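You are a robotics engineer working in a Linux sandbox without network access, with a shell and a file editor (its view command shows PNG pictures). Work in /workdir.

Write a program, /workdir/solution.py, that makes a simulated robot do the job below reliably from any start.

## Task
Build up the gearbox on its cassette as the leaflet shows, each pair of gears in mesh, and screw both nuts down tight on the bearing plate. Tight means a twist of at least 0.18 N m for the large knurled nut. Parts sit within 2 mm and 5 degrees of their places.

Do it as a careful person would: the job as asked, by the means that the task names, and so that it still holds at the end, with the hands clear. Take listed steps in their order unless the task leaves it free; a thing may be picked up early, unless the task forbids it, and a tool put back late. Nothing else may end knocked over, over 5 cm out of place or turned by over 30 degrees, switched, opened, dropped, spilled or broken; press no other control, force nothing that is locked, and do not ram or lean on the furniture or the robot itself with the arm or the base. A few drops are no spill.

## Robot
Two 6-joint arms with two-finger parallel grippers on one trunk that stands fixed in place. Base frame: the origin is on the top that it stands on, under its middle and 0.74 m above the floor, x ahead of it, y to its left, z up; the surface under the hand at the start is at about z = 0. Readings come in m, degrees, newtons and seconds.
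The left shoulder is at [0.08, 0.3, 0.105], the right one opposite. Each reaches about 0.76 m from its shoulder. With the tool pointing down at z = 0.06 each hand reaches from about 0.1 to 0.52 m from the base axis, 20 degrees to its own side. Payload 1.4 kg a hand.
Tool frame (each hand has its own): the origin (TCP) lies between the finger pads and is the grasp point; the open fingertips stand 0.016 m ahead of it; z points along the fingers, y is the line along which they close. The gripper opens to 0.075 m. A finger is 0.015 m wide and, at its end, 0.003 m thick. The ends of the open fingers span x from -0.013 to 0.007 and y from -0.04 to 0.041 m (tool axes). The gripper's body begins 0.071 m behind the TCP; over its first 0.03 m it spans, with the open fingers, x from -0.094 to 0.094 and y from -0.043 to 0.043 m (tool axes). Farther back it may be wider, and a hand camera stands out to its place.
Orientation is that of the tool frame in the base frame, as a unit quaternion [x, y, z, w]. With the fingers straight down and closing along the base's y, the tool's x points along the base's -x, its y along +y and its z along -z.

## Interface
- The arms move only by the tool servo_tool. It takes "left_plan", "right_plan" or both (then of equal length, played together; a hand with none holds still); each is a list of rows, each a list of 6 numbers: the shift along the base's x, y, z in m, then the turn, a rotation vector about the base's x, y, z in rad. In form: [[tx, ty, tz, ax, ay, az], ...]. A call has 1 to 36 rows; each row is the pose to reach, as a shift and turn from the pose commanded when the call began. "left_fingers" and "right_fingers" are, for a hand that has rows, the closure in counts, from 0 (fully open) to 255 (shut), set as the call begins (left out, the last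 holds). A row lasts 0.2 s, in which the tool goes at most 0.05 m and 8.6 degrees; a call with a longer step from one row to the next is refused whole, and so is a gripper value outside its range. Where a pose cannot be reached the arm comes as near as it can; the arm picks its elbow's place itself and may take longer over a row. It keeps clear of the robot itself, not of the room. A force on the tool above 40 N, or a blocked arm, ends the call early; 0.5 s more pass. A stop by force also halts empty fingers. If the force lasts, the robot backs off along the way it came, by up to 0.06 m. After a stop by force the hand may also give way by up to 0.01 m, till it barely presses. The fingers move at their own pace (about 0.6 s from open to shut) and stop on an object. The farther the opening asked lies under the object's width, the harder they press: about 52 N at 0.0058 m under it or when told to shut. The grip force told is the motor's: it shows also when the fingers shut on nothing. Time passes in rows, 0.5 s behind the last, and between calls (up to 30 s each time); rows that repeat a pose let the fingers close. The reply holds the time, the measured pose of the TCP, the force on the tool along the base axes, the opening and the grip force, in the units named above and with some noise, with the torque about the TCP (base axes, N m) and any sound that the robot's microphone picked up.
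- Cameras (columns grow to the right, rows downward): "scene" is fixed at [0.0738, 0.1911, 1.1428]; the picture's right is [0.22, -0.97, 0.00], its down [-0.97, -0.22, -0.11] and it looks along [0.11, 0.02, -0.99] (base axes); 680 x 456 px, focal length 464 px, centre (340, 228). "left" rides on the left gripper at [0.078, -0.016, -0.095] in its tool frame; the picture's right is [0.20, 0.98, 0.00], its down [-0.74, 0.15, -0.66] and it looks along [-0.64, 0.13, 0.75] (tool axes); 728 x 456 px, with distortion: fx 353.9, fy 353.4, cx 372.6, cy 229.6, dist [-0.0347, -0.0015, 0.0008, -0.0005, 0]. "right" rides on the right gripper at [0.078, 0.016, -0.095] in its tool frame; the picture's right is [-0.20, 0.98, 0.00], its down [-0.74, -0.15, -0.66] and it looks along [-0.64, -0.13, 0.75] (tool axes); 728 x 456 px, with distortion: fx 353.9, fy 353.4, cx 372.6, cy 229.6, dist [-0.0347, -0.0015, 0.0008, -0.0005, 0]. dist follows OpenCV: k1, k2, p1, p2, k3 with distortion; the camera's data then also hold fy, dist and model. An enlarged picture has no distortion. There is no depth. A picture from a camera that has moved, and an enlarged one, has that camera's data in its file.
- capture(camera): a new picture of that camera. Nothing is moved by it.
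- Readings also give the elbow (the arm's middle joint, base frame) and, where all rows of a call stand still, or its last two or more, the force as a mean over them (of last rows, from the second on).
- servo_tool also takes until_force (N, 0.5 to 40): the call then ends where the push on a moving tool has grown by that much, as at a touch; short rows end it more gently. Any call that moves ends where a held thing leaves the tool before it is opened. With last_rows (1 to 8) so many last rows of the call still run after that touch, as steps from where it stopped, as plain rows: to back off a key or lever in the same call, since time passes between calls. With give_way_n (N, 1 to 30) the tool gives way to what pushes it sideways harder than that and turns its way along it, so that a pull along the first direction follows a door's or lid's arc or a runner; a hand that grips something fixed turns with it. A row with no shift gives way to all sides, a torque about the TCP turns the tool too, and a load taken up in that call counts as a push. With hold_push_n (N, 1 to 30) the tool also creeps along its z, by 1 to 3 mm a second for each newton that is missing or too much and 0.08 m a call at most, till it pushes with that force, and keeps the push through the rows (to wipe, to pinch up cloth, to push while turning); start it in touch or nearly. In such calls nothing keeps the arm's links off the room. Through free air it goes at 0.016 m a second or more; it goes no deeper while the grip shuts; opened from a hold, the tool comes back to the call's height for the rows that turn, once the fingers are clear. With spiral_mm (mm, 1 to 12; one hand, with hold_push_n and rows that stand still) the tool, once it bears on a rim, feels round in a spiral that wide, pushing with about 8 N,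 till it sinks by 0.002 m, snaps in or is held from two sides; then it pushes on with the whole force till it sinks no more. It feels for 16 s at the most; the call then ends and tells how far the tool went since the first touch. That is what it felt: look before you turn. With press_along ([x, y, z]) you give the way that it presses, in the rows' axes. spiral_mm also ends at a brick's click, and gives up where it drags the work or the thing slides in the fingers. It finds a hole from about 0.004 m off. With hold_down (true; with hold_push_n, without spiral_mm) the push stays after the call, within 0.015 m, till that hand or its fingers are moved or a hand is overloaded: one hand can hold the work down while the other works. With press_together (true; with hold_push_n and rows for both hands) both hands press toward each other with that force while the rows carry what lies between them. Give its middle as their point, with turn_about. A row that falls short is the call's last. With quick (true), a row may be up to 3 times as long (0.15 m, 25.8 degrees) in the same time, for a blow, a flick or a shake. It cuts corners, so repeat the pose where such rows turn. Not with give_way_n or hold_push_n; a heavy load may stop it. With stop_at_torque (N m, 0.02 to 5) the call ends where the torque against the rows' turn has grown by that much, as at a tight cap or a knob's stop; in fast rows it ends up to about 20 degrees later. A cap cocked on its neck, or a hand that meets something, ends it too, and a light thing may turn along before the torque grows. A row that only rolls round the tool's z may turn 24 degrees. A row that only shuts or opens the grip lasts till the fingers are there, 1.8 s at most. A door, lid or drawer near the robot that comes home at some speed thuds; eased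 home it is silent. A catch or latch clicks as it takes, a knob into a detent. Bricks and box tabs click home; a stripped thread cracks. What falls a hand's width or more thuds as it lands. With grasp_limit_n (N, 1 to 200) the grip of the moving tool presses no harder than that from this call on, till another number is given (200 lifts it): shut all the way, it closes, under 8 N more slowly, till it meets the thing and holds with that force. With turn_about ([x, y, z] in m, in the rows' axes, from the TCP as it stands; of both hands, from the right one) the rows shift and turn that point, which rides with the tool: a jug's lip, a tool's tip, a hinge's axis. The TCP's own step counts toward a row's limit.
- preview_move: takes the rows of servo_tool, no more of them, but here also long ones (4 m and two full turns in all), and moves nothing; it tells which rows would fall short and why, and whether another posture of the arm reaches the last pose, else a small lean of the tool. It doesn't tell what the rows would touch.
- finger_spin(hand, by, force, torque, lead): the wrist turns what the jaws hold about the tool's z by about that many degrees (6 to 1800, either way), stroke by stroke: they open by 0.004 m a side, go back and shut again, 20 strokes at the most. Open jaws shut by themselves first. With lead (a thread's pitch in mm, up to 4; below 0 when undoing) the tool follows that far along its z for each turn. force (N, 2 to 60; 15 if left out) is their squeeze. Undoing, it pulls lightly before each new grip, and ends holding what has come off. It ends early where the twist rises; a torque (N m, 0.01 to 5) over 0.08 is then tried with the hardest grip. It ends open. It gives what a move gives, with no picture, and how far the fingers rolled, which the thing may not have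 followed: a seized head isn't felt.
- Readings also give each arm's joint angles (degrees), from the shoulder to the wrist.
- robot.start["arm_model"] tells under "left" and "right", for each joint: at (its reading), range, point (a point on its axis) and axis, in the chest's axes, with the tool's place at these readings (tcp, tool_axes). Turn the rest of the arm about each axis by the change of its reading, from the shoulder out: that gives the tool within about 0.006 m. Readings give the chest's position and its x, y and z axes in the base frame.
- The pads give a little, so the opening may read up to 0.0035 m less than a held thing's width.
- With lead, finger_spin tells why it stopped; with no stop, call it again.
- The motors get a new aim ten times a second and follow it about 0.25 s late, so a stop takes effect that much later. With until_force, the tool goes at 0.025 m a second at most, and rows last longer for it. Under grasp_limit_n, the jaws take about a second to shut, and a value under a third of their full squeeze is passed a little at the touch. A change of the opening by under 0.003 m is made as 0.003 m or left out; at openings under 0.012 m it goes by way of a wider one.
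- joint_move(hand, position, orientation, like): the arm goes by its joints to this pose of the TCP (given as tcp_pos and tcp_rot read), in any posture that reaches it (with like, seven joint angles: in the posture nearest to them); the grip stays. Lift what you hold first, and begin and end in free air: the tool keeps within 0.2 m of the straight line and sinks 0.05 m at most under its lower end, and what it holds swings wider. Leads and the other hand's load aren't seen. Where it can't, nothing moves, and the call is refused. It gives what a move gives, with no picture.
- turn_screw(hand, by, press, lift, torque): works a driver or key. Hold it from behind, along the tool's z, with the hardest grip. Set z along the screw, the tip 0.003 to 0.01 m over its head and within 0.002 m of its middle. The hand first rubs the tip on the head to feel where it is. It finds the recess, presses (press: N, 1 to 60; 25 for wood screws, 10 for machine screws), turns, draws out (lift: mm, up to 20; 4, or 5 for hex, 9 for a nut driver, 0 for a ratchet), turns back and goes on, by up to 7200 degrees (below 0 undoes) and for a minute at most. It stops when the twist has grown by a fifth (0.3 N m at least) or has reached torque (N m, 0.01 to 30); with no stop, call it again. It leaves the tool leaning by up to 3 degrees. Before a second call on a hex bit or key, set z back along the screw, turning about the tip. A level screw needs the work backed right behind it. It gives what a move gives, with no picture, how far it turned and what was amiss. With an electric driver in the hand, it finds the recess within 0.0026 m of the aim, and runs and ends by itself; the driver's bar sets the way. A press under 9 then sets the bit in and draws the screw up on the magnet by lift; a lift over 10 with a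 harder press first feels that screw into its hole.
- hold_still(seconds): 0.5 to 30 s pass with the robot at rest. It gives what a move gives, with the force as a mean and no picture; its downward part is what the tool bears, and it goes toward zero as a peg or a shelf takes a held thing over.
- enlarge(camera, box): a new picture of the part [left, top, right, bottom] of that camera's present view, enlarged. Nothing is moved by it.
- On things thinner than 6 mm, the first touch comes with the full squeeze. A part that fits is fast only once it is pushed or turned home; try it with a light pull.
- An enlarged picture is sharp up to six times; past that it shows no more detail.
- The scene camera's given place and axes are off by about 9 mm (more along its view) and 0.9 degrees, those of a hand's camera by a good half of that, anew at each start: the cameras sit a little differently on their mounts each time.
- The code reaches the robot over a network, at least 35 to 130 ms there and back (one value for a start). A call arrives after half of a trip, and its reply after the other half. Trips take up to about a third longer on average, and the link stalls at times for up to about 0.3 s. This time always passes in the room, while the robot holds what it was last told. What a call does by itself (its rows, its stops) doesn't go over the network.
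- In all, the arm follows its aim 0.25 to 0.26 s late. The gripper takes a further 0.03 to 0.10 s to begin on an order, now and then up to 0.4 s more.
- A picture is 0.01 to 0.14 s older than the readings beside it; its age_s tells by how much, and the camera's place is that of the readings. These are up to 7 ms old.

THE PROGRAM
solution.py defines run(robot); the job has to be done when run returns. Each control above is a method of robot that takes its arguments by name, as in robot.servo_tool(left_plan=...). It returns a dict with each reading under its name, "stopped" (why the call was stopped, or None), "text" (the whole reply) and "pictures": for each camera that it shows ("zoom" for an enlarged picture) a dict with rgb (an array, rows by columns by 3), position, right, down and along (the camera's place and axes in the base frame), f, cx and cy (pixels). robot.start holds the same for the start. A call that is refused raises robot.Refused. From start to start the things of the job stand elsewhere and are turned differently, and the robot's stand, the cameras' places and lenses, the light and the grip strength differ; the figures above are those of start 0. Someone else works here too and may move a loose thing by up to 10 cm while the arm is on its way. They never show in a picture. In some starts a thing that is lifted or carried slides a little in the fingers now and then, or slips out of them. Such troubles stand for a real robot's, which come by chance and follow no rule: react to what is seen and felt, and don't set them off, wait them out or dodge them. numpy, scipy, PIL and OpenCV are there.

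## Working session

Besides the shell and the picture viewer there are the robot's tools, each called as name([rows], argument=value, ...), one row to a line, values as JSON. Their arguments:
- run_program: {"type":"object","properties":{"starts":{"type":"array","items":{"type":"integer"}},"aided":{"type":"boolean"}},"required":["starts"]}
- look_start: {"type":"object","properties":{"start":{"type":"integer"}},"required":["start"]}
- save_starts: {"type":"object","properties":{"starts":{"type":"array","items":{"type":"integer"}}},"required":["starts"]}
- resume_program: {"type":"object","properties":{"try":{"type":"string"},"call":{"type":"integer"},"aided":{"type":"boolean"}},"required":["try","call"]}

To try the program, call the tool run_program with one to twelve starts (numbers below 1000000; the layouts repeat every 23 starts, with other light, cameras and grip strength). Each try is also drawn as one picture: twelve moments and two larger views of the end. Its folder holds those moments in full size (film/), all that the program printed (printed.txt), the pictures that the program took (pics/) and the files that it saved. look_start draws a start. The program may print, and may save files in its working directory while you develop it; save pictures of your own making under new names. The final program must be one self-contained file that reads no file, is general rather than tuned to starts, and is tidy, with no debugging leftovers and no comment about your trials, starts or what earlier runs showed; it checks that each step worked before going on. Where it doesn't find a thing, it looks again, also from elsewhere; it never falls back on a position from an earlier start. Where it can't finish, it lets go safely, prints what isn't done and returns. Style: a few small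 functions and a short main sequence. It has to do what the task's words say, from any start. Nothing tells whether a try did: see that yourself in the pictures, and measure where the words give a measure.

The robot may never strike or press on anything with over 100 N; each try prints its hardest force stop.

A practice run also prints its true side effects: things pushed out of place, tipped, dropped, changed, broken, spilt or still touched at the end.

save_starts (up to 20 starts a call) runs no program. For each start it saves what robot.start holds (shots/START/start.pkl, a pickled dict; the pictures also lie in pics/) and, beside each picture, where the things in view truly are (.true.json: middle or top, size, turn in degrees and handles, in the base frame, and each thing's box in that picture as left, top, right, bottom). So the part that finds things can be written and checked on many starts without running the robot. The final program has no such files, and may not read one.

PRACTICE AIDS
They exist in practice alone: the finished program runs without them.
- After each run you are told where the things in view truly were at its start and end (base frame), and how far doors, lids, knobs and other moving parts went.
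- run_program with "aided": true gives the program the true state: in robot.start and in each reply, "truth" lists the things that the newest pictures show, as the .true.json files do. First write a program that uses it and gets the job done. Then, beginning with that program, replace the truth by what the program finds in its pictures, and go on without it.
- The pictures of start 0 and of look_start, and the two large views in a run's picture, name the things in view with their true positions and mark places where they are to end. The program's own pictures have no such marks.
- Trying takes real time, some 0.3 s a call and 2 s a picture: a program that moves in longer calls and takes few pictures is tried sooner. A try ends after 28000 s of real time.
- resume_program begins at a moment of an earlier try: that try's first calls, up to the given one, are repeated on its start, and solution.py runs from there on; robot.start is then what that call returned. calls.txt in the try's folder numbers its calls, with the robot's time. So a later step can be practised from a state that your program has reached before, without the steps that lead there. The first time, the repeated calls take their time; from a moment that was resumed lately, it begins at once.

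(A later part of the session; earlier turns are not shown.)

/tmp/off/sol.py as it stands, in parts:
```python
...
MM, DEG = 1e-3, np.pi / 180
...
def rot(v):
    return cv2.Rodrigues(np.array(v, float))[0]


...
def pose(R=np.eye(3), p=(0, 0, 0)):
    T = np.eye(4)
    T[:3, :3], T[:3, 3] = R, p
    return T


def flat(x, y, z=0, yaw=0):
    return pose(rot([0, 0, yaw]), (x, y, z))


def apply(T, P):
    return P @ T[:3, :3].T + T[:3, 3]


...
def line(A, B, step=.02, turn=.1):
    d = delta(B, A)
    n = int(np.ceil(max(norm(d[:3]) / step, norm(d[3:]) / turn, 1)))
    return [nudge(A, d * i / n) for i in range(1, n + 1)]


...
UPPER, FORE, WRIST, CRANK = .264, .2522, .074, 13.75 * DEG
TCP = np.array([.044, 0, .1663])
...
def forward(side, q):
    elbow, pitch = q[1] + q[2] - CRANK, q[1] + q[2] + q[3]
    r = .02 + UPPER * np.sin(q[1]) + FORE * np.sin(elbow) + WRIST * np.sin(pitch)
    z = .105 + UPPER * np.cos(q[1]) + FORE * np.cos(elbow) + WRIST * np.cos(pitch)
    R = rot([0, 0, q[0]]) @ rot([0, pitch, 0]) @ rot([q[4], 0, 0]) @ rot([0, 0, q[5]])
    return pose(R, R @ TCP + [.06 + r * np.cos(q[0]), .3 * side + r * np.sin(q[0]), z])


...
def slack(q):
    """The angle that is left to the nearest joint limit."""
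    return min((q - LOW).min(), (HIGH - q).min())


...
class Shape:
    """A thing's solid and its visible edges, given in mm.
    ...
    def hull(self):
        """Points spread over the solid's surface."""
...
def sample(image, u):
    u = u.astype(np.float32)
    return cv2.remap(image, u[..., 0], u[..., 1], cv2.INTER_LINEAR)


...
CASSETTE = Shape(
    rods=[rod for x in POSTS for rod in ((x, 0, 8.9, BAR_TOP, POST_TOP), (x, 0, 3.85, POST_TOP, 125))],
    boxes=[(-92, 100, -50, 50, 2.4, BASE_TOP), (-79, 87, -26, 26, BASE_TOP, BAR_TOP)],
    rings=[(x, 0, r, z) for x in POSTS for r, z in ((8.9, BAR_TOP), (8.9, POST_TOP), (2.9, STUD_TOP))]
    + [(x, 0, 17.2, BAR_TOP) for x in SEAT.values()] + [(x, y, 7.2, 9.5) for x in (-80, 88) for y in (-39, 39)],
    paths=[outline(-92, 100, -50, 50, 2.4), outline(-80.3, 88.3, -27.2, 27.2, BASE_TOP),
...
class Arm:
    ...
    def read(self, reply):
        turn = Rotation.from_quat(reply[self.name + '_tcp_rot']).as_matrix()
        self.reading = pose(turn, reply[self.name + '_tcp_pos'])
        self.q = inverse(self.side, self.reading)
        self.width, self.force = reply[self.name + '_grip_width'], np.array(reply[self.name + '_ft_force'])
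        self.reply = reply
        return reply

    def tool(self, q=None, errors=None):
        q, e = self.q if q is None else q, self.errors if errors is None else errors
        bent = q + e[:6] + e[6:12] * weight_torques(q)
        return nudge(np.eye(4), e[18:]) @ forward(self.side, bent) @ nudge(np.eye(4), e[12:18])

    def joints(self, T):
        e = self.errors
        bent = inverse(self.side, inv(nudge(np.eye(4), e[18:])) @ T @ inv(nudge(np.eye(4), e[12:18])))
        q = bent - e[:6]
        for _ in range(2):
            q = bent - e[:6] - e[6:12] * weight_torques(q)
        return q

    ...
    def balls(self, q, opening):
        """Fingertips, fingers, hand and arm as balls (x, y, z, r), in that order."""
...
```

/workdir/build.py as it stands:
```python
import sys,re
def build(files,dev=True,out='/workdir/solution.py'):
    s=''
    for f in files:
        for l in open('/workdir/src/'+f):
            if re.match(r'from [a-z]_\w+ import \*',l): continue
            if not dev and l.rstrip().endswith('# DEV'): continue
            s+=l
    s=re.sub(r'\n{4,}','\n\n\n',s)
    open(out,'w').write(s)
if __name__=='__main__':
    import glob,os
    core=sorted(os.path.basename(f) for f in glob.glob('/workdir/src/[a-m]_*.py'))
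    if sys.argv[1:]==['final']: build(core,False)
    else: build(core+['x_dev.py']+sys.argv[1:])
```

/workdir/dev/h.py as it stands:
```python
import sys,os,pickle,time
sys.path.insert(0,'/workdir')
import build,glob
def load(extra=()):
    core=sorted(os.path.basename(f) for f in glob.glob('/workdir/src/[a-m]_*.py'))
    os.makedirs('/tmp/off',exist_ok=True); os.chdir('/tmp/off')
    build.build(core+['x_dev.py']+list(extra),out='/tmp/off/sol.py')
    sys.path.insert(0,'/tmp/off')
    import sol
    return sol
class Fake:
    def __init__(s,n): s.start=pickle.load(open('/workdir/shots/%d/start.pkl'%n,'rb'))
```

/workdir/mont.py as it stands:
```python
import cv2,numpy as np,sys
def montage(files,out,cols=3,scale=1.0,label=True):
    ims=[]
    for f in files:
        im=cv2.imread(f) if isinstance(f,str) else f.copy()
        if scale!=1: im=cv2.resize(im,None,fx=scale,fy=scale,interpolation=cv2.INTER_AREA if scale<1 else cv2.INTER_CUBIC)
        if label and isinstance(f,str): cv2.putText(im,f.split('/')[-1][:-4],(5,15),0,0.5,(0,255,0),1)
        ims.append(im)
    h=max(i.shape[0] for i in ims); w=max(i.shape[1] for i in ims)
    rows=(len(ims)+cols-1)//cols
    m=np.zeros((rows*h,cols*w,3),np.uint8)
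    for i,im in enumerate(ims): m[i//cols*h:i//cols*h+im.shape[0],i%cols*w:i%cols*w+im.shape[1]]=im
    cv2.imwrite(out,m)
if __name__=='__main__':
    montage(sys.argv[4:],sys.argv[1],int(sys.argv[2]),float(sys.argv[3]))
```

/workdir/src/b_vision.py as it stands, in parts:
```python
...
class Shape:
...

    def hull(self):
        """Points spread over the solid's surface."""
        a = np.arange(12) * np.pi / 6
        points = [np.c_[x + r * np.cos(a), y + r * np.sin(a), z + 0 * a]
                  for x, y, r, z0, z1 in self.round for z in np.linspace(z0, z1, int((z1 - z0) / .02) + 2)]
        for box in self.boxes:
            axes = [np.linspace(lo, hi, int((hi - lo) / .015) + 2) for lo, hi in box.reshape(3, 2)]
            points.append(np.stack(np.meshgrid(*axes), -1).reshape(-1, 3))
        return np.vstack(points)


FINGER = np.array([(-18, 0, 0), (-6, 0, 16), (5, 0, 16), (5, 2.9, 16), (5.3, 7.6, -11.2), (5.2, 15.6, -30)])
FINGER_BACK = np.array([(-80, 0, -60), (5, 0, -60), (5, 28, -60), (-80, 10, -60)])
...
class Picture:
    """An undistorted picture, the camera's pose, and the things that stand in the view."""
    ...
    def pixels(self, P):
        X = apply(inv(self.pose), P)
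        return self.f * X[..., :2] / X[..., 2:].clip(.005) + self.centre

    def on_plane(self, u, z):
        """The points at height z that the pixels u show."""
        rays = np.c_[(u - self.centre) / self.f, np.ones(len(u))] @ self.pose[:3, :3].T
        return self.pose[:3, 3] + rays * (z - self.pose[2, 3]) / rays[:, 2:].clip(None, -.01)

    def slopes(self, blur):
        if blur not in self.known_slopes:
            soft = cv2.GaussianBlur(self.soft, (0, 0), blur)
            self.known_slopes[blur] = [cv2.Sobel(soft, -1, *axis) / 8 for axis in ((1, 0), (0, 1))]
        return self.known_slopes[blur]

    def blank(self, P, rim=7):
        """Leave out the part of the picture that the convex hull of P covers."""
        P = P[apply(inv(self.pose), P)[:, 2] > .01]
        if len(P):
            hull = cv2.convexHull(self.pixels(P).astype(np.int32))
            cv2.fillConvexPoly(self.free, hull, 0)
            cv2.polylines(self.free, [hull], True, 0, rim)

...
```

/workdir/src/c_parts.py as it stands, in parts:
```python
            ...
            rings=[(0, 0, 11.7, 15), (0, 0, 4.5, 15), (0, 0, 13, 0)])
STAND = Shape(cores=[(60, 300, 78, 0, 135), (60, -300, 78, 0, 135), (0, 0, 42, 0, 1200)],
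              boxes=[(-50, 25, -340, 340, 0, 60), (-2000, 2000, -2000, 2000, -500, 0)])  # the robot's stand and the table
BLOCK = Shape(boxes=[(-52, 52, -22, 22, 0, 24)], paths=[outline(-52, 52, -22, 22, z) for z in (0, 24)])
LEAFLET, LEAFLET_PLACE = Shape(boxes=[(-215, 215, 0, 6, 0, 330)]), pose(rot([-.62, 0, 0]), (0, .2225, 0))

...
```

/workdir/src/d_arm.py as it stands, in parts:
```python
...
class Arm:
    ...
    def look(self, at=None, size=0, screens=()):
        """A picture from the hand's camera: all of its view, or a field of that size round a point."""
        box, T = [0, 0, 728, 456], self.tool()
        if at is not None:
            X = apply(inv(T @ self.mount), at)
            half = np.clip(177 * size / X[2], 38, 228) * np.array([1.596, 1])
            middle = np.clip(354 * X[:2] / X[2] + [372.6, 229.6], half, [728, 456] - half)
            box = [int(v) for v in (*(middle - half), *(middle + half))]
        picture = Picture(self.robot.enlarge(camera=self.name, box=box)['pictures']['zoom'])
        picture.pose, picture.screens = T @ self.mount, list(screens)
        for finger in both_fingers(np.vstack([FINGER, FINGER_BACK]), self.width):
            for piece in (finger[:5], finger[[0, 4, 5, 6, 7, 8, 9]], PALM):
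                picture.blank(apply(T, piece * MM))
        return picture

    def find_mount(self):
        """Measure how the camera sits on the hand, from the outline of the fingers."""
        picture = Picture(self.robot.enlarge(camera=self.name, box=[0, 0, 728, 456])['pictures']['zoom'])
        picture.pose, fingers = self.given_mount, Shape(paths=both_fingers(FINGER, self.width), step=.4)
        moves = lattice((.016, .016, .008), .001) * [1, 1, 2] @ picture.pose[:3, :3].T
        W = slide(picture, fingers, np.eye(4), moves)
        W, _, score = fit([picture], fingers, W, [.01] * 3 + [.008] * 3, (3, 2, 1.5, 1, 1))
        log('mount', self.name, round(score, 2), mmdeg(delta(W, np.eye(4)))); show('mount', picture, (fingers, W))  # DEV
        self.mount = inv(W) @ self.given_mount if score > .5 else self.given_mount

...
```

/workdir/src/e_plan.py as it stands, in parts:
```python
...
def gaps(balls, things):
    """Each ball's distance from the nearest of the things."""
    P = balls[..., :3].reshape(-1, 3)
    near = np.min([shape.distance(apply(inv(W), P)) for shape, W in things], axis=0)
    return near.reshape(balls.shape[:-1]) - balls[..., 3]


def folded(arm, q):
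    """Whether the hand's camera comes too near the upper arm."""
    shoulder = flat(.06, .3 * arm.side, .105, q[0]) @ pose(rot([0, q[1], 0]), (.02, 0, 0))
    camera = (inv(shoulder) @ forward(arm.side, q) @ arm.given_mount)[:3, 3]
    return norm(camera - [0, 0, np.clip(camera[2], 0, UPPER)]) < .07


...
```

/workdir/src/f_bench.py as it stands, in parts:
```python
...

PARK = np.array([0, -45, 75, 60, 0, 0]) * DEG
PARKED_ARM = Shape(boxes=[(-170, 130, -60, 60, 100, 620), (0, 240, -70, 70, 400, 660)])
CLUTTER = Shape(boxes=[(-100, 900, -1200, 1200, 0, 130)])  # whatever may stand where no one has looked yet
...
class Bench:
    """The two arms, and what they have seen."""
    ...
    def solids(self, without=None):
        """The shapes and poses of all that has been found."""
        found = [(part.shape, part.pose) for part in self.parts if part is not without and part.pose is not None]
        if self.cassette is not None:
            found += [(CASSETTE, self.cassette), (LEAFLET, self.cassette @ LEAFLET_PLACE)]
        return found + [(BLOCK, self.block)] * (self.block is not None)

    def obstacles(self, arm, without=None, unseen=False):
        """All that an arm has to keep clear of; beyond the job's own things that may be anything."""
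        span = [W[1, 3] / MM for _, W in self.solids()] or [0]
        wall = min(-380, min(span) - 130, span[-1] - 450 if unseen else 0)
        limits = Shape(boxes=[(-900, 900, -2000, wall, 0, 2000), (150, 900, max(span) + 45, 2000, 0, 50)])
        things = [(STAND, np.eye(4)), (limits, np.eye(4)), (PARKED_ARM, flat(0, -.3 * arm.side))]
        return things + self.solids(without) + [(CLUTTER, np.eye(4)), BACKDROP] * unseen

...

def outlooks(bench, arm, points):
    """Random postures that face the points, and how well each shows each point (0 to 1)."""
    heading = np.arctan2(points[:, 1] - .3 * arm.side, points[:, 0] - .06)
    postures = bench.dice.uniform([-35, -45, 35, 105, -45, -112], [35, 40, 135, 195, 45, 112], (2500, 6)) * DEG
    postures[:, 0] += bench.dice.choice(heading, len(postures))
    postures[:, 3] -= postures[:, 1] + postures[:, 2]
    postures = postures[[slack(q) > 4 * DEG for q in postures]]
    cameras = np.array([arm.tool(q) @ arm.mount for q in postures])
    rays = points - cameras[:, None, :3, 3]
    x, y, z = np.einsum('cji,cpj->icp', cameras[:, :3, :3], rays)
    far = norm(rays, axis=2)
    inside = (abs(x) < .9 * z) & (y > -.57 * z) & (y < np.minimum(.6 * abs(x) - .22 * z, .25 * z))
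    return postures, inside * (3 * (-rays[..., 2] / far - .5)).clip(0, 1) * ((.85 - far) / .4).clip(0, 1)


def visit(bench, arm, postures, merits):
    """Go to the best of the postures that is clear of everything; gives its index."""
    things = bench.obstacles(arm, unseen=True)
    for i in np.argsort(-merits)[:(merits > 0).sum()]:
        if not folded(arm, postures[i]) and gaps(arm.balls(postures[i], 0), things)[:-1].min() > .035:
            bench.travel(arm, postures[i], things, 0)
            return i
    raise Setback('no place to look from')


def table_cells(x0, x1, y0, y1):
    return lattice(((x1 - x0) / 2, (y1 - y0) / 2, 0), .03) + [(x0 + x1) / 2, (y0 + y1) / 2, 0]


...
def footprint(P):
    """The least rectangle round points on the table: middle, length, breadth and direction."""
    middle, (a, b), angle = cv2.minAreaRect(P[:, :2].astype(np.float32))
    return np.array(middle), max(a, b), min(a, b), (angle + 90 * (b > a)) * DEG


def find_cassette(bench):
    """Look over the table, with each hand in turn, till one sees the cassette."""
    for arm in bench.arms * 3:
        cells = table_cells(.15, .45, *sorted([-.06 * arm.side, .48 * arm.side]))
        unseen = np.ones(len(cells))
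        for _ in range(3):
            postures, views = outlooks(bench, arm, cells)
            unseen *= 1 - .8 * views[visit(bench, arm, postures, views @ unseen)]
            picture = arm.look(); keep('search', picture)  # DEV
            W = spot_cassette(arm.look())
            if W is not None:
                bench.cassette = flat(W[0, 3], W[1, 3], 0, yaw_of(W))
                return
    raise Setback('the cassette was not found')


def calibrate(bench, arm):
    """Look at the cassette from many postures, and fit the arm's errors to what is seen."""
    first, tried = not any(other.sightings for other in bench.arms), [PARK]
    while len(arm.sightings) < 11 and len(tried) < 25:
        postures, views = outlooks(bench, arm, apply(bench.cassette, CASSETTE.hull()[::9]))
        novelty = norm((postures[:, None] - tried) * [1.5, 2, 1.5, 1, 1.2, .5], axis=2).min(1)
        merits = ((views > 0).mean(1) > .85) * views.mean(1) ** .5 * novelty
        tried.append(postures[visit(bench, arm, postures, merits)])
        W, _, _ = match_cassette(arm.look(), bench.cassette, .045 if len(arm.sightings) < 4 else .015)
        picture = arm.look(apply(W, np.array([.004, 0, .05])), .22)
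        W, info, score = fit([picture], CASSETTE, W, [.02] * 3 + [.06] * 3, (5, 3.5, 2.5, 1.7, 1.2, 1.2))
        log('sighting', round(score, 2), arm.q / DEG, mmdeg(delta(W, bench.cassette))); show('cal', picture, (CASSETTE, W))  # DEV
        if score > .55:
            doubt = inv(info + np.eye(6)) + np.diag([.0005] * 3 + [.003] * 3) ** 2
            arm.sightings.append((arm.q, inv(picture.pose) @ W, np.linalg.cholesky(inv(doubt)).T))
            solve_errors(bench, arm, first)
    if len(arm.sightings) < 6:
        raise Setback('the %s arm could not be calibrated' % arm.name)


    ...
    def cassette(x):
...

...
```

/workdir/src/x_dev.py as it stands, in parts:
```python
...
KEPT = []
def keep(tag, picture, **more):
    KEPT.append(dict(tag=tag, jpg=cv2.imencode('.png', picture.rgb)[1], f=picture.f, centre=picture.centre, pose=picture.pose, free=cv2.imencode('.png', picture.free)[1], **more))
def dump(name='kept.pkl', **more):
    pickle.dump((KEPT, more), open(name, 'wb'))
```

View /workdir/view/a.png

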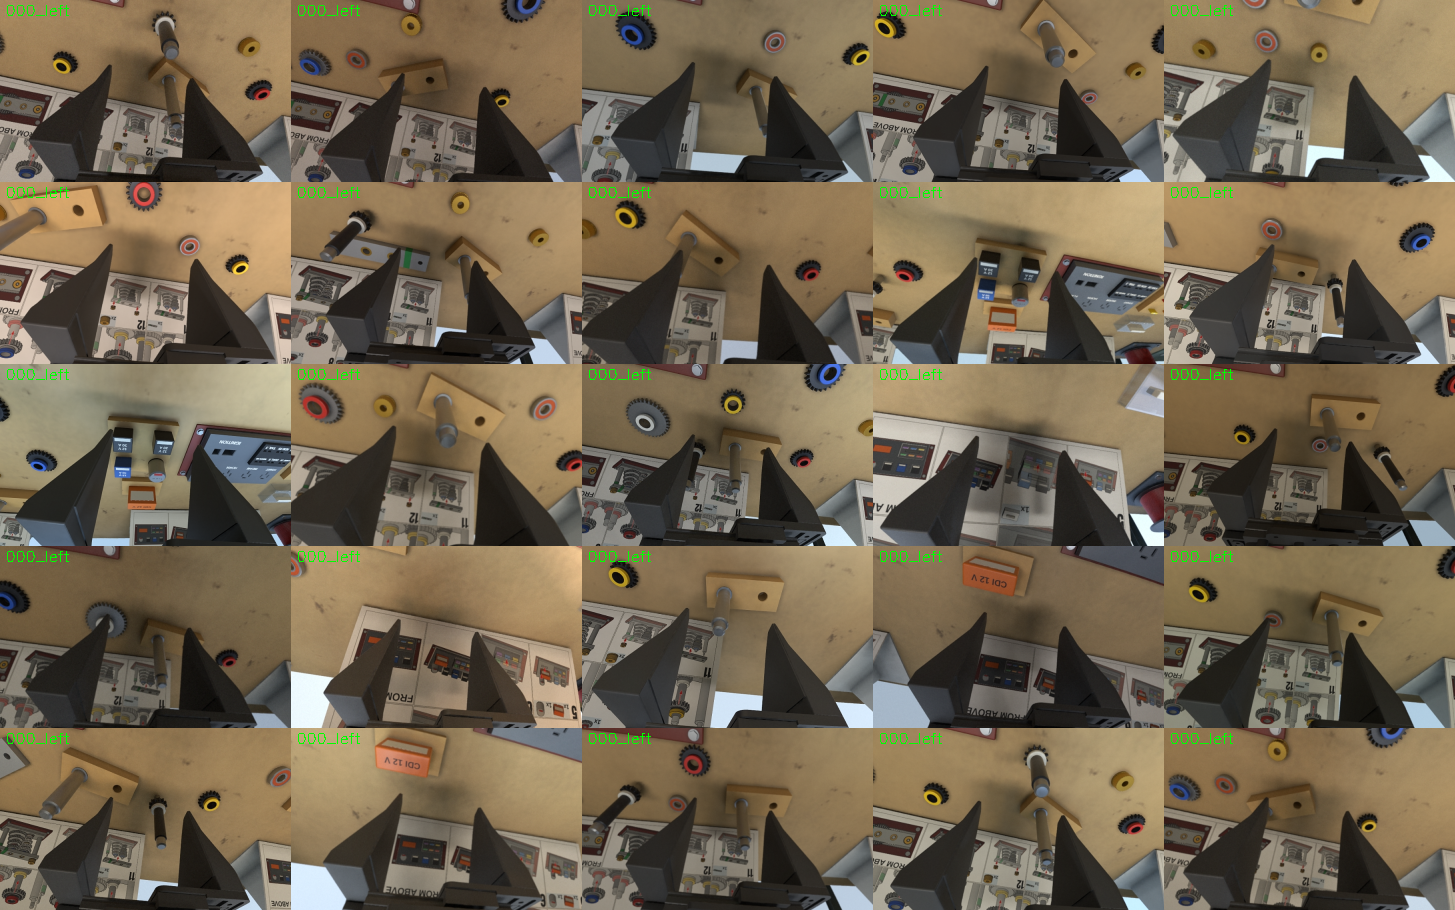

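```bash
cd /workdir; python3 - <<'EOF'
import re
p='src/e_plan.py'; s=open(p).read()
s=s.replace('''def folded(arm, q):
    """Whether the hand's camera comes too near the upper arm."""
    shoulder = flat(.06, .3 * arm.side, .105, q[0]) @ pose(rot([0, q[1], 0]), (.02, 0, 0))
    camera = (inv(shoulder) @ forward(arm.side, q) @ arm.given_mount)[:3, 3]
    return norm(camera - [0, 0, np.clip(camera[2], 0, UPPER)]) < .07
''','''def folded(arm, q):
    """Whether the wrist comes too near the base's axis, or the hand's camera too near the upper arm."""
    T = inv(flat(.06, .3 * arm.side, .105, q[0])) @ forward(arm.side, q)
    camera = (inv(pose(rot([0, q[1], 0]), (.02, 0, 0))) @ T @ arm.given_mount)[:3, 3]
    return apply(T, -TCP)[0] < .04 or norm(camera - [0, 0, np.clip(camera[2], 0, UPPER)]) < .07
''')
open(p,'w').write(s)
p='src/f_bench.py'; s=open(p).read()
a=s.index('def outlooks'); b=s.index('def visit')
s=s[:a]+'''def outlooks(bench, arm, points, targets):
    """Random postures that face one of the targets, and how well each shows each of the points (0 to 1)."""
    postures = []
    for target in bench.dice.choice(targets, 2500):
        heading, tilt, roll, far = bench.dice.uniform([0, 0, 0, .25], [2 * np.pi, .7, 2 * np.pi, .55])
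        R = rot([0, 0, heading]) @ rot([0, np.pi - tilt, 0]) @ rot([0, 0, roll])
        q = arm.joints(pose(R @ rot([-.35, 0, 0]), target - far * R[:, 2]) @ inv(arm.mount))
        if slack(q) > 4 * DEG and not folded(arm, q):
            postures.append(q)
    cameras = np.reshape([arm.tool(q) @ arm.mount for q in postures], (-1, 4, 4))
    rays = points - cameras[:, None, :3, 3]
    x, y, z = np.einsum('cji,cpj->icp', cameras[:, :3, :3], rays)
    far = norm(rays, axis=2)
    inside = (abs(x) < .9 * z) & (y > -.57 * z) & (y < np.minimum(.6 * abs(x) - .15 * z, .25 * z))
    return np.reshape(postures, (-1, 6)), inside * (3 * (-rays[..., 2] / far - .5)).clip(0, 1) * ((.85 - far) / .4).clip(0, 1)


'''+s[b:]
s=s.replace("if not folded(arm, postures[i]) and gaps","if gaps")
s=s.replace("PARK = np.array([0, -45, 75, 60, 0, 0]) * DEG","PARK = np.array([0, -36, 80, 40, 0, 0]) * DEG")
s=s.replace("outlooks(bench, arm, cells)","outlooks(bench, arm, cells, cells)")
s=s.replace("postures, views = outlooks(bench, arm, apply(bench.cassette, CASSETTE.hull()[::9]))","postures, views = outlooks(bench, arm, apply(bench.cassette, CASSETTE.hull()[::9]), [bench.cassette[:3, 3] + [0, 0, .03]])")
open(p,'w').write(s)
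EOF
cat > dev/q1.py <<'EOF'
from h import *
S=load(); globals().update(vars(S))
b=Bench(Fake(16)); b.cassette=flat(.265,-.305,0,-88*DEG); arm=b.arms[1]
print(arm.balls(PARK,0)[[0,40,60,86,87,88,89,90,91,92,93,94,95,96,97,98]]*1e3, folded(arm,PARK))
B=arm.balls(PARK,0); print((B[:,:3]-B[:,3:]).min(0),(B[:,:3]+B[:,3:]).max(0))
for k in range(4):
    t=time.time(); postures,views=outlooks(b,arm,apply(b.cassette,CASSETTE.hull()[::9]),[b.cassette[:3,3]+[0,0,.03]])
    ok=(views>0).mean(1)>.85; things=b.obstacles(arm,unseen=True)
    print(len(postures),ok.sum(),time.time()-t,sum([gaps(arm.balls(q,0),things)[:-1].min()>.035 for q in postures[ok]]))
cells=table_cells(0,.55,-.77,.17); unseen=np.ones(len(cells))
for k in range(12):
    postures,views=outlooks(b,arm,cells,cells); m=views@unseen
    i=[i for i in np.argsort(-m)[:60] if gaps(arm.balls(postures[i],0),things)[:-1].min()>.035][0]
    unseen*=1-.9*views[i]; print(len(postures),unseen.mean(),postures[i]/DEG,(arm.tool(postures[i])@arm.mount)[:3,3])
EOF
cd dev; python3 q1.py
```

```text
[[ 310.25 -298.5   515.83    1.5 ]
 [ 233.02 -288.    566.54   12.  ]
 [ 221.84 -280.2   567.71   10.  ]
 [ 186.44 -300.    550.58   36.  ]
 [ 156.6  -300.    547.45   36.  ]
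 [ 126.76 -300.    544.31   36.  ]
 [ 192.08 -300.    496.88   16.  ]
 [ 195.22 -300.    467.04   16.  ]
 [ 201.18 -284.    429.46   24.  ]
 [ 121.29 -300.    583.96   40.  ]
 [ 117.95 -300.    615.78   42.  ]
 [  51.88 -300.    536.44   45.  ]
 [  15.11 -300.    481.97   50.  ]
 [ -21.65 -300.    427.51   50.  ]
 [ -58.41 -300.    373.05   50.  ]
 [ -95.18 -300.    318.58   50.  ]] False
[-0.15 -0.35  0.27] [ 0.31 -0.25  0.66]
10 2 0.24137449264526367 0
15 0 0.2437138557434082 0
15 3 0.24814844131469727 1
8 3 0.24612879753112793 0
129 0.7930188897167451 [-53.49 -33.54 127.01  74.85 -42.2   93.78] [ 0.26 -0.34  0.33]
99 0.6217335267536709 [ 50.8   11.31  75.78  79.97 -19.6  107.63] [0.2  0.08 0.35]
101 0.48331356961337796 [-87.2  -27.31 117.01  71.5  -29.84  80.2 ] [ 0.21 -0.46  0.33]
109 0.3811187334565808 [-64.54  -2.49 106.6   63.82 -51.49 104.33] [ 0.31 -0.53  0.35]
107 0.2830545723297483 [-71.8  -34.25 102.91  83.17   6.32  88.19] [ 0.22 -0.42  0.33]
119 0.22199048702518542 [ 25.79   8.73  86.78  70.3  -21.85  96.26] [ 0.33 -0.02  0.32]
92 0.18859453412636762 [ -41.64   22.05   70.07   80.6    32.23 -104.99] [ 0.26 -0.67  0.33]
107 0.14716638425190293 [-56.75 -27.91 109.53  83.22  -7.3  100.03] [ 0.28 -0.4   0.32]
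109 0.11244557850885989 [ -4.06 -49.56 139.33  71.77 -56.92 105.83] [ 0.18 -0.19  0.34]
109 0.0866811235942724 [ 11.91  -2.07  90.47  83.03 -23.56  90.09] [ 0.31 -0.1   0.35]
120 0.06703237265700632 [-60.1    1.15  76.36  80.96 -33.22 112.56] [ 0.34 -0.53  0.43]
106 0.049059657908308345 [ 25.5   -3.39 108.84  58.29 -47.49  98.16] [ 0.27 -0.05  0.34]
```

```bash
cd /workdir; python3 - <<'EOF'
p='src/f_bench.py'; s=open(p).read()
a=s.index('def outlooks'); b=s.index('def visit')
s=s[:a]+'''def outlooks(bench, arm, points, targets):
    """Random postures that face one of the targets, and how well each shows each of the points (0 to 1)."""
    postures, base = [], [.06, .3 * arm.side, 0]
    samples = bench.dice.uniform([0, -50, 35, 45, -55, -112], [0, 40, 140, 84, 55, 112], (5000, 6)) * DEG
    for q, target in zip(samples, bench.dice.choice(targets, len(samples)) - base):
        camera = arm.tool(q) @ arm.mount
        ray = camera[:3, :3] @ [0, -.35, 1]
        spot = camera[:3, 3] - ray * camera[2, 3] / ray[2] - base
        q[0] = np.arctan2(target[1], target[0]) - np.arctan2(spot[1], spot[0])
        if ray[2] < -.75 and abs(norm(spot) - norm(target)) < .12 and slack(q) > 4 * DEG and not folded(arm, q):
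            postures.append(q)
    cameras = np.reshape([arm.tool(q) @ arm.mount for q in postures], (-1, 4, 4))
    rays = points - cameras[:, None, :3, 3]
    x, y, z = np.einsum('cji,cpj->icp', cameras[:, :3, :3], rays)
    far = norm(rays, axis=2)
    inside = (abs(x) < .9 * z) & (y > -.57 * z) & (y < np.minimum(.6 * abs(x) - .15 * z, .25 * z))
    return np.reshape(postures, (-1, 6)), inside * (3 * (-rays[..., 2] / far - .5)).clip(0, 1) * ((.85 - far) / .4).clip(0, 1)


'''+s[b:]
s=s.replace("PARKED_ARM = Shape(boxes=[(-170, 130, -60, 60, 100, 620), (0, 240, -70, 70, 400, 660)])","PARKED_ARM = Shape(boxes=[(-150, 100, -60, 60, 100, 620), (0, 320, -60, 60, 400, 660)])")
open(p,'w').write(s)
EOF
cd dev; python3 q1.py
```

```text
[[ 310.25 -298.5   515.83    1.5 ]
 [ 233.02 -288.    566.54   12.  ]
 [ 221.84 -280.2   567.71   10.  ]
 [ 186.44 -300.    550.58   36.  ]
 [ 156.6  -300.    547.45   36.  ]
 [ 126.76 -300.    544.31   36.  ]
 [ 192.08 -300.    496.88   16.  ]
 [ 195.22 -300.    467.04   16.  ]
 [ 201.18 -284.    429.46   24.  ]
 [ 121.29 -300.    583.96   40.  ]
 [ 117.95 -300.    615.78   42.  ]
 [  51.88 -300.    536.44   45.  ]
 [  15.11 -300.    481.97   50.  ]
 [ -21.65 -300.    427.51   50.  ]
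 [ -58.41 -300.    373.05   50.  ]
 [ -95.18 -300.    318.58   50.  ]] False
[-0.15 -0.35  0.27] [ 0.31 -0.25  0.66]
786 8 0.39489054679870605 0
778 6 0.40132975578308105 0
750 5 0.39647841453552246 0
782 14 0.40897607803344727 0
634 0.7909088065374149 [-80.85  -4.4  100.99  69.06 -51.36  94.53] [ 0.23 -0.56  0.38]
630 0.6084747463903053 [ 20.16  15.58  83.    77.58 -42.03  99.06] [ 0.37 -0.04  0.34]
635 0.4730952796975771 [-74.03 -17.48  77.24  82.91 -12.15  80.27] [ 0.24 -0.44  0.43]
643 0.34157745221218944 [-17.04  -4.48 111.05  83.48 -45.72  54.01] [ 0.27 -0.23  0.32]
614 0.26877952044687364 [-112.62  -46.19  117.05   79.69  -23.67   94.16] [ 0.15 -0.45  0.36]
678 0.20694425111404732 [-56.61 -31.27 106.62  81.14 -42.35  98.26] [ 0.26 -0.35  0.42]
634 0.16948574409004666 [ -64.45  -23.16  105.1    81.01   25.97 -110.67] [ 0.02 -0.54  0.37]
649 0.11319749981841724 [ 29.5    2.    97.09  66.21 -50.01  87.44] [ 0.25 -0.04  0.37]
617 0.07949818611462642 [-49.07 -24.35 106.66  79.81 -22.31  82.47] [ 0.28 -0.34  0.35]
631 0.058184060553632844 [  6.79 -25.16 113.56  78.55 -35.66  86.51] [ 0.21 -0.14  0.35]
653 0.041766414150202866 [ -6.43 -10.45  96.8   75.76  43.36 -99.3 ] [ 0.27 -0.46  0.4 ]
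638 0.034612370124305895 [ 25.85 -22.04 107.01  77.78 -33.03  88.23] [ 0.17 -0.09  0.37]
```

```bash
cd /workdir; python3 - <<'EOF'
p='src/f_bench.py'; s=open(p).read()
s=s.replace("ray = camera[:3, :3] @ [0, -.35, 1]","ray = camera[:3, :3] @ [bench.dice.uniform(-.6, .6), -.3, 1]")
s=s.replace("[0, -50, 35, 45, -55, -112], [0, 40, 140, 84, 55, 112]","[0, -50, 45, 55, -55, -112], [0, 30, 140, 84, 55, 112]")
s=s.replace("((views > 0).mean(1) > .85) * views.mean(1) ** .5 * novelty","((views > 0).mean(1) > .7) * views.mean(1) * novelty")
open(p,'w').write(s)
EOF
cat > dev/q1.py <<'EOF'
from h import *
S=load(); globals().update(vars(S))
b=Bench(Fake(16)); arm=b.arms[1]
for K in (flat(.245,-.305,0,-88*DEG),flat(.3,-.1,0,-88*DEG),flat(.3,.22,0,-88*DEG)):
  b.cassette=K; tried=[PARK]
  for k in range(8):
    t=time.time(); postures,views=outlooks(b,arm,apply(b.cassette,CASSETTE.hull()[::9]),[b.cassette[:3,3]+[0,0,.03]])
    ok=(views>0).mean(1)>.7; things=b.obstacles(arm,unseen=True)
    novelty = norm((postures[:, None] - tried) * [1.5, 2, 1.5, 1, 1.2, .5], axis=2).min(1)
    m=ok*views.mean(1)*novelty
    good=[i for i in np.argsort(-m)[:ok.sum()] if gaps(arm.balls(postures[i],0),things)[:-1].min()>.035]
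    print(len(postures),ok.sum(),round(time.time()-t,2),len(good),postures[good[0]]/DEG,views[good[0]].mean().round(2)); tried.append(postures[good[0]])
EOF
cd dev; python3 q1.py
```

```text
861 127 0.46 47 [-69.41 -36.3  123.43  74.78 -46.97  52.89] 0.77
839 99 0.45 34 [ 69.18 -13.69 117.99  79.36  49.24 -82.51] 0.8
856 122 0.46 56 [-31.56 -13.65 101.53  82.76  -4.75  99.53] 0.77
869 116 0.45 42 [ -37.08  -36.69   97.8    80.42  -18.28 -110.39] 0.86
843 91 0.43 48 [ 34.16 -24.6  102.76  82.84  23.59 103.37] 0.73
857 118 0.44 49 [ -8.02 -13.49  98.36  80.05  10.98 -67.28] 0.89
938 120 0.45 52 [  17.22  -46.01  114.15   70.21   12.04 -100.69] 0.87
830 114 0.44 45 [ 53.27 -44.13 126.43  72.96  44.23 -80.27] 0.75
959 343 0.55 164 [119.81 -42.   134.92  76.58  54.57 -90.86] 0.91
1022 352 0.56 174 [ 69.62   4.21  82.52  73.47  35.55 -95.14] 0.92
1012 368 0.55 192 [ 19.21  19.64  74.35  83.23 -35.58  12.11] 0.92
990 351 0.54 182 [ -4.62 -35.62 132.88  75.8  -52.56  96.92] 0.88
971 339 0.53 166 [ 58.92 -19.54  76.98  75.76  15.84  98.99] 0.94
1021 351 0.54 183 [  49.53  -47.11  131.27   59.91    7.23 -107.35] 0.81
976 340 0.53 180 [-15.93 -11.95  84.03  83.11 -41.56  99.22] 0.88
1006 333 0.54 159 [ 24.75  -9.48 102.16  55.36 -20.77  62.54] 0.95
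278 231 0.42 78 [ 50.11  25.99  47.89  62.9  -19.72  90.3 ] 1.0
284 229 0.43 85 [  72.5    -7.49   85.63   61.79   17.82 -109.44] 0.81
283 239 0.43 103 [  76.69   25.54   47.16   81.01   21.94 -109.9 ] 0.99
296 257 0.43 91 [ 35.35 -10.39  92.45  81.21 -50.62  89.21] 0.72
314 264 0.44 100 [ 56.56   2.35  82.35  58.16 -12.48  81.41] 0.83
294 252 0.43 95 [  36.42   14.8    55.74   68.93  -27.88 -111.87] 0.51
290 237 0.43 91 [ 37.71  20.42  77.29  77.19 -46.78  83.75] 0.87
309 252 0.43 96 [ 71.87  18.05  74.77  56.47  11.46 -95.59] 0.84
```

```bash
cd /workdir; ls runs/026_start7/pics | head -8; ls runs/026_start7/pics | wc -l; du -sh runs/026_start7 runs; df -h /workdir | tail -1; head -20 runs/026_start7/calls.txt; python3 -c "
import pickle
t=pickle.load(open('dev/truths.pkl','rb')); print(type(t)); print(t[4])"
```

```text
000_left.json
000_left.png
000_right.json
000_right.png
000_scene.json
000_scene.png
001_zoom.json
001_zoom.png
82
28M	runs/026_start7
540M	runs
/dev/vda        252G  2.2G   79G   3% /
1 0.1 s enlarge
2 5.3 s servo_tool
3 5.3 s enlarge
4 10.6 s servo_tool
5 15.6 s servo_tool
6 15.6 s enlarge
7 15.7 s enlarge
8 18.1 s servo_tool
9 18.1 s enlarge
10 18.3 s enlarge
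11 21.9 s servo_tool
12 22.0 s enlarge
13 22.2 s enlarge
14 30.3 s servo_tool
15 31.9 s servo_tool
16 31.9 s enlarge
17 32.1 s enlarge
18 34.4 s servo_tool
19 34.4 s enlarge
20 34.6 s enlarge
<class 'dict'>
[{'name': 'ball bearing', 'centre': [0.358, 0.217, 0.005], 'size': [0.032, 0.032, 0.01], 'yaw': -7.0, 'tilt': 0, 'foot_top_z': [0.0, 0.01], 'box': [358, 185, 373, 199]}, {'name': 'ball bearing', 'centre': [0.414, 0.233, 0.005], 'size': [0.032, 0.032, 0.01], 'yaw': -93.0, 'tilt': 0, 'foot_top_z': [0.0, 0.01], 'box': [372, 168, 387, 181]}, {'name': 'input shaft', 'centre': [0.233, 0.351, 0.012], 'size': [0.029, 0.03, 0.109], 'yaw': -91.0, 'tilt': 96, 'foot_top_z': [-0.013, 0.036], 'box': [259, 168, 302, 200]}, {'name': 'output shaft', 'centre': [0.337, 0.28, 0.059], 'size': [0.022, 0.022, 0.109], 'yaw': -90.0, 'tilt': 0, 'foot_top_z': [0.005, 0.114], 'box': [333, 143, 343, 178]}, {'name': 'white banded output gear', 'centre': [0.414, -0.022, 0.01], 'size': [0.07, 0.07, 0.019], 'yaw': -77.0, 'tilt': 0, 'foot_top_z': [0.0, 0.019], 'box': [451, 231, 486, 262]}, {'name': 'yellow banded output gear', 'centre': [0.125, -0.181, 0.01], 'size': [0.062, 0.062, 0.019], 'yaw': 135.0, 'tilt': 0, 'foot_top_z': [0.0, 0.019], 'box': [410, 382, 448, 420]}, {'name': 'yellow banded input gear', 'centre': [0.109, 0.176, 0.01], 'size': [0.037, 0.038, 0.019], 'yaw': 94.0, 'tilt': 0, 'foot_top_z': [0.0, 0.019], 'box': [277, 261, 297, 279]}, {'name': 'red banded output gear', 'centre': [0.34, -0.222, 0.01], 'size': [0.054, 0.054, 0.019], 'yaw': 9.0, 'tilt': 0, 'foot_top_z': [0.0, 0.019], 'box': [512, 324, 542, 353]}, {'name': 'blue banded output gear', 'centre': [0.395, -0.129, 0.01], 'size': [0.048, 0.047, 0.019], 'yaw': 140.0, 'tilt': 0, 'foot_top_z': [0.0, 0.019], 'box': [492, 275, 518, 298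]}, {'name': 'blue banded input gear', 'centre': [0.12, 0.021, 0.01], 'size': [0.052, 0.052, 0.019], 'yaw': -51.0, 'tilt': 0, 'foot_top_z': [0.0, 0.019], 'box': [331, 307, 359, 335]}, {'name': 'bearing plate', 'centre': [0.227, -0.23, 0.006], 'size': [0.168, 0.04, 0.012], 'yaw': -95.0, 'tilt': 0, 'foot_top_z': [0.0, 0.012], 'box': [448, 338, 514, 408]}, {'name': 'large knurled nut', 'centre': [0.445, 0.141, 0.008], 'size': [0.026, 0.026, 0.015], 'yaw': 56.0, 'tilt': 0, 'foot_top_z': [0.0, 0.015], 'box': [413, 184, 426, 197]}, {'name': 'large knurled nut', 'centre': [0.416, 0.31, 0.008], 'size': [0.026, 0.026, 0.015], 'yaw': -167.0, 'tilt': 0, 'foot_top_z': [0.0, 0.015], 'box': [350, 148, 361, 160]}, {'name': 'shaft block', 'centre': [0.337, 0.307, 0.012], 'size': [0.104, 0.044, 0.024], 'yaw': -90.0, 'tilt': 0, 'foot_top_z': [0.0, 0.024], 'box': [307, 150, 354, 193]}, {'name': 'gearbox leaflet', 'centre': [0.581, 0.108, 0.133], 'size': [0.42, 0.193, 0.265], 'yaw': -90.0, 'tilt': 0, 'foot_top_z': [0.0, 0.265], 'box': [375, 12, 617, 251]}, {'name': 'blue relay', 'centre': [0.244, 0.558, 0.022], 'size': [0.028, 0.028, 0.037], 'yaw': -90.0, 'tilt': 0, 'foot_top_z': [0.003, 0.04], 'box': [219, 116, 231, 136]}]
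```

```bash
cd /workdir; python3 - <<'EOF'
p='src/b_vision.py'; s=open(p).read()
a=s.index('    def hull(self):'); b=s.index('FINGER = np.array')
s=s[:a]+'''    def pieces(self):
        """Points spread over the surface of each cylinder and box."""
        a = np.arange(12) * np.pi / 6
        for x, y, r, z0, z1 in self.round:
            yield np.vstack([np.c_[x + r * np.cos(a), y + r * np.sin(a), z + 0 * a]
                             for z in np.linspace(z0, z1, int((z1 - z0) / .02) + 2)])
        for box in self.boxes:
            axes = [np.linspace(lo, hi, int((hi - lo) / .015) + 2) for lo, hi in box.reshape(3, 2)]
            yield np.stack(np.meshgrid(*axes), -1).reshape(-1, 3)

    def hull(self):
        return np.vstack(list(self.pieces()))


'''+s[b:]
open(p,'w').write(s)
p='src/d_arm.py'; s=open(p).read()
s=s.replace('''                picture.blank(apply(T, piece * MM))
        return picture
''','''                picture.blank(apply(T, piece * MM))
        keep(self, picture, at, size)  # DEV
        return picture
''')
s=s.replace('''        picture.pose, fingers = self.given_mount,''','''        keep(self, picture, None, 0)  # DEV
        picture.pose, fingers = self.given_mount,''')
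open(p,'w').write(s)
p='src/f_bench.py'; s=open(p).read()
s=s.replace("            picture = arm.look(); keep('search', picture)  # DEV\n","")
open(p,'w').write(s)
p='src/x_dev.py'; s=open(p).read()
a=s.index('def keep'); b=s.index('def dump')
s=s[:a]+'''TAG = ['']
def keep(arm, picture, at, size):
    KEPT.append(dict(n=len(KEPT) + 1, tag=TAG[0], arm=arm.name, q=arm.q, width=arm.width, pose=picture.pose, at=at, size=size, free=cv2.imencode('.png', picture.free)[1]))
    picture.n = len(KEPT)
'''+s[b:]
open(p,'w').write(s)
EOF
cat > src/g_find.py <<'EOF'
from f_bench import *


# ---------------------------------------------------------------- finding the parts

def blobs(bench, picture):
    """The footprints of what stands out from the table in a picture and is not known yet."""
    for shape, W in bench.solids() + [(PEDESTALS, np.eye(4))]:
        for piece in shape.pieces():
            picture.blank(apply(W, piece), 9)
    strong = (norm(np.dstack(picture.slopes(1)), axis=2) > .2) & (picture.free > 0)
    strong = cv2.morphologyEx(strong.astype(np.uint8), cv2.MORPH_CLOSE, np.ones((3, 3)))
    for patch in cv2.findContours(strong, cv2.RETR_EXTERNAL, cv2.CHAIN_APPROX_NONE)[0]:
        middle, length, breadth, yaw = footprint(picture.on_plane(patch[:, 0], .01))
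        x, y, _ = apply(inv(bench.cassette), np.r_[middle, 0])
        if breadth > .013 and length < .3 and abs(x) < .6 and -.45 < y < .3:
            yield middle, length, breadth, yaw
EOF
python3 - <<'EOF'
p='/workdir/src/c_parts.py'; s=open(p).read()
s=s.replace('''STAND = Shape(cores=[(60, 300, 78, 0, 135), (60, -300, 78, 0, 135), (0, 0, 42, 0, 1200)],
              boxes=[(-50, 25, -340, 340, 0, 60), (-2000, 2000, -2000, 2000, -500, 0)])  # the robot's stand and the table
''','''STAND = Shape(cores=[(60, 300, 78, 0, 135), (60, -300, 78, 0, 135), (0, 0, 42, 0, 1200)],
              boxes=[(-50, 25, -340, 340, 0, 60)])
TABLE = Shape(boxes=[(-2000, 2000, -2000, 2000, -500, 0)])
''')
open(p,'w').write(s)
p='/workdir/src/f_bench.py'; s=open(p).read()
s=s.replace("things = [(STAND, np.eye(4)), (limits, np.eye(4)), (PARKED_ARM","things = [(shape, np.eye(4)) for shape in (TABLE, STAND, limits)] + [(PARKED_ARM")
open(p,'w').write(s)
p='/workdir/src/g_find.py'; s=open(p).read()
s=s.replace("PEDESTALS","STAND")
open(p,'w').write(s)
EOF
cat > dev/q2.py <<'EOF'
from h import *
S=load(); globals().update(vars(S))
KEPT,more=pickle.load(open('/workdir/runs/026_start7/kept.pkl','rb'))
b=Bench(Fake(7)); b.cassette=more['K']; ims=[]
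for k in KEPT:
    if k['tag']!='survey': continue
    T=k['pose']
    pic=Picture(dict(rgb=cv2.imdecode(k['jpg'],1),f=k['f'],cx=k['centre'][0],cy=k['centre'][1],right=T[:3,0],down=T[:3,1],along=T[:3,2],position=T[:3,3])); pic.free=cv2.imdecode(k['free'],0)
    found=list(blobs(b,pic)); im=pic.rgb[...,::-1].copy(); im[pic.free==0]//=2
    im[(norm(np.dstack(pic.slopes(1)),axis=2)>.2)&(pic.free>0)]=(255,0,255)
    for m,l,w,y in found:
        c=pic.pixels(apply(flat(*m,.01,y),np.array([(l/2,w/2,0),(l/2,-w/2,0),(-l/2,-w/2,0),(-l/2,w/2,0)])))
        cv2.polylines(im,[c.astype(np.int32)],True,(0,255,0),1)
    ims.append(im)
from mont import montage
montage(ims,'/workdir/view/a.png',2,1)
EOF
cd dev; python3 q2.py
```

```text
(no output)
```

View /workdir/view/a.png

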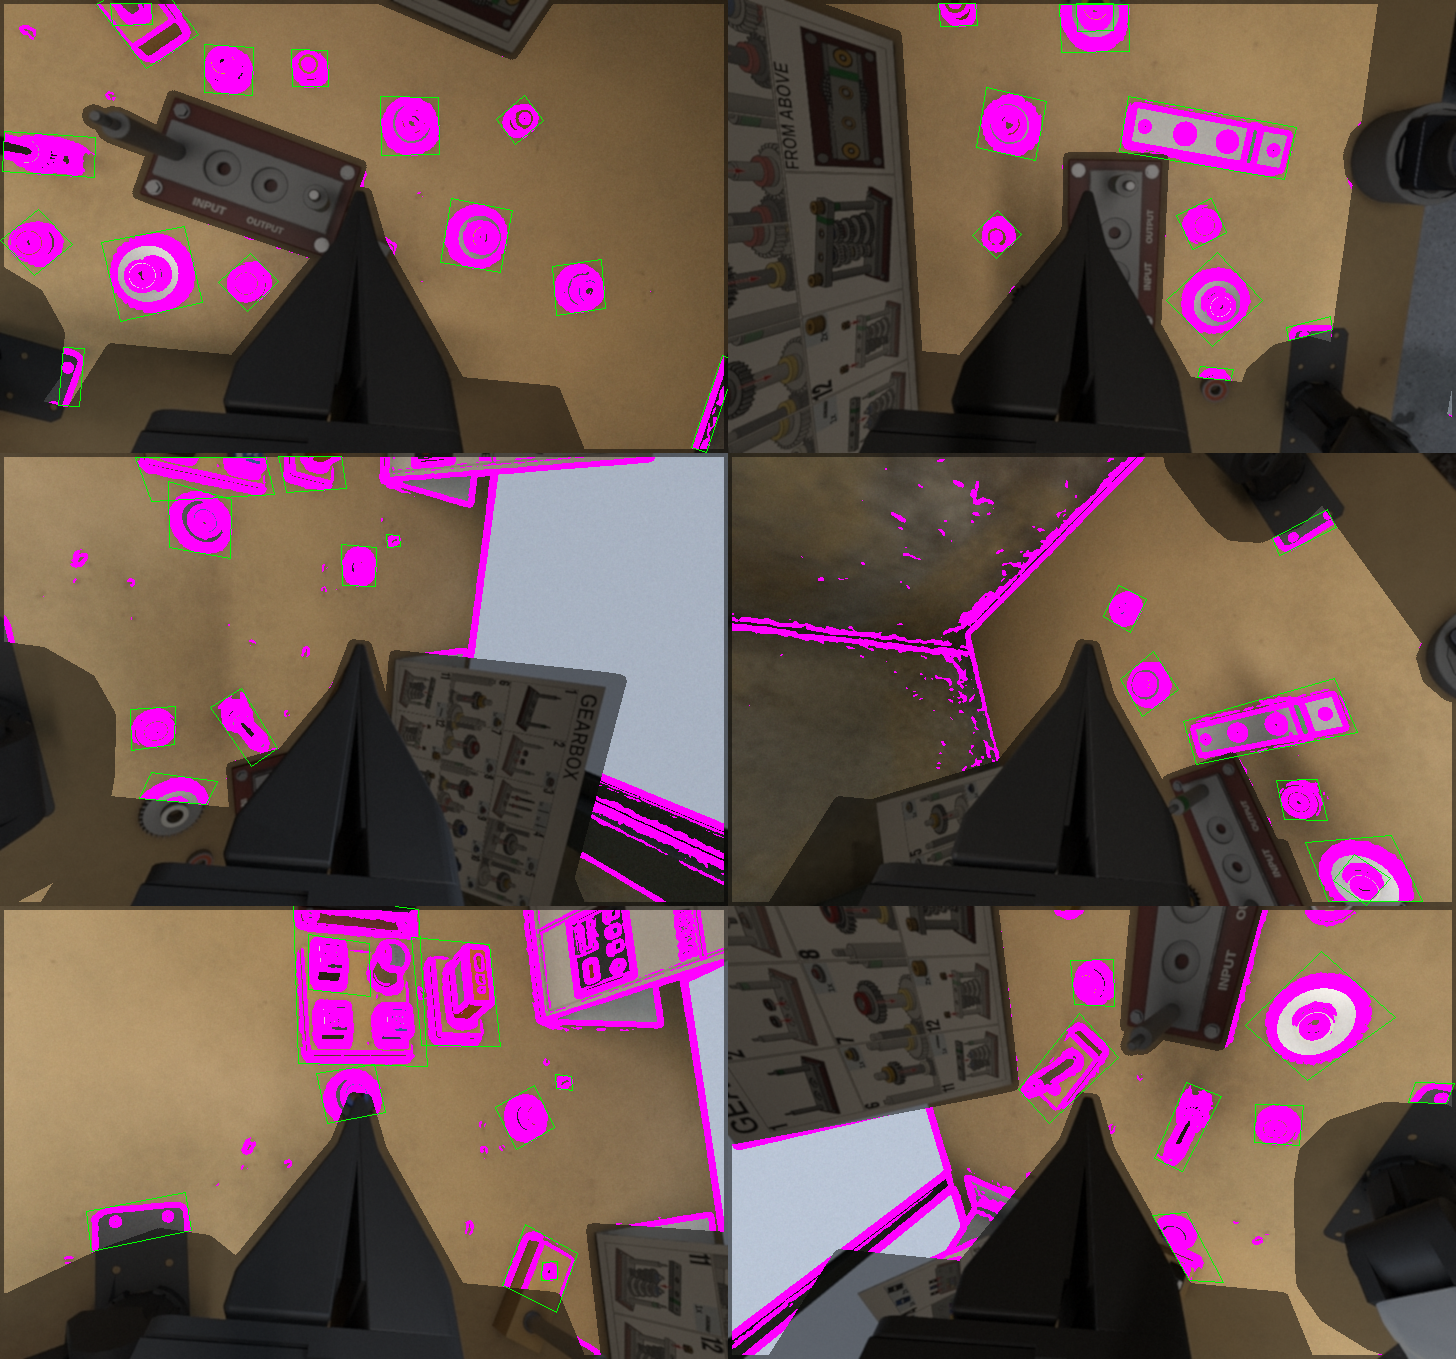

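```bash
cd /workdir; cat > dev/q3.py <<'EOF'
from h import *
S=load(); globals().update(vars(S))
KEPT,more=pickle.load(open('/workdir/runs/026_start7/kept.pkl','rb'))
ims=[]
for k in KEPT:
    if k['tag']!='survey': continue
    T=k['pose']
    pic=Picture(dict(rgb=cv2.imdecode(k['jpg'],1),f=k['f'],cx=k['centre'][0],cy=k['centre'][1],right=T[:3,0],down=T[:3,1],along=T[:3,2],position=T[:3,3]))
    X,Y=np.meshgrid(np.arange(250,-120,-1),np.arange(500,-500,-1),indexing='ij')
    P=np.stack([X,Y,0*X+10],-1)*MM
    im=sample(pic.rgb[...,::-1].copy(),pic.pixels(P)); im=(255*(im/255.)**.6).astype(np.uint8)
    for y in range(-500,500,100): cv2.line(im,(500-y,0),(500-y,370),(0,255,0),1)
    for x in range(-100,250,50): cv2.line(im,(0,250-x),(1000,250-x),(0,255,0) if x else (0,0,255),1)
    ims.append(im)
from mont import montage
montage([ims[i] for i in (1,3,4)],'/workdir/view/a.png',1,1)
EOF
cd dev; python3 q3.py
```

```text
(no output)
```

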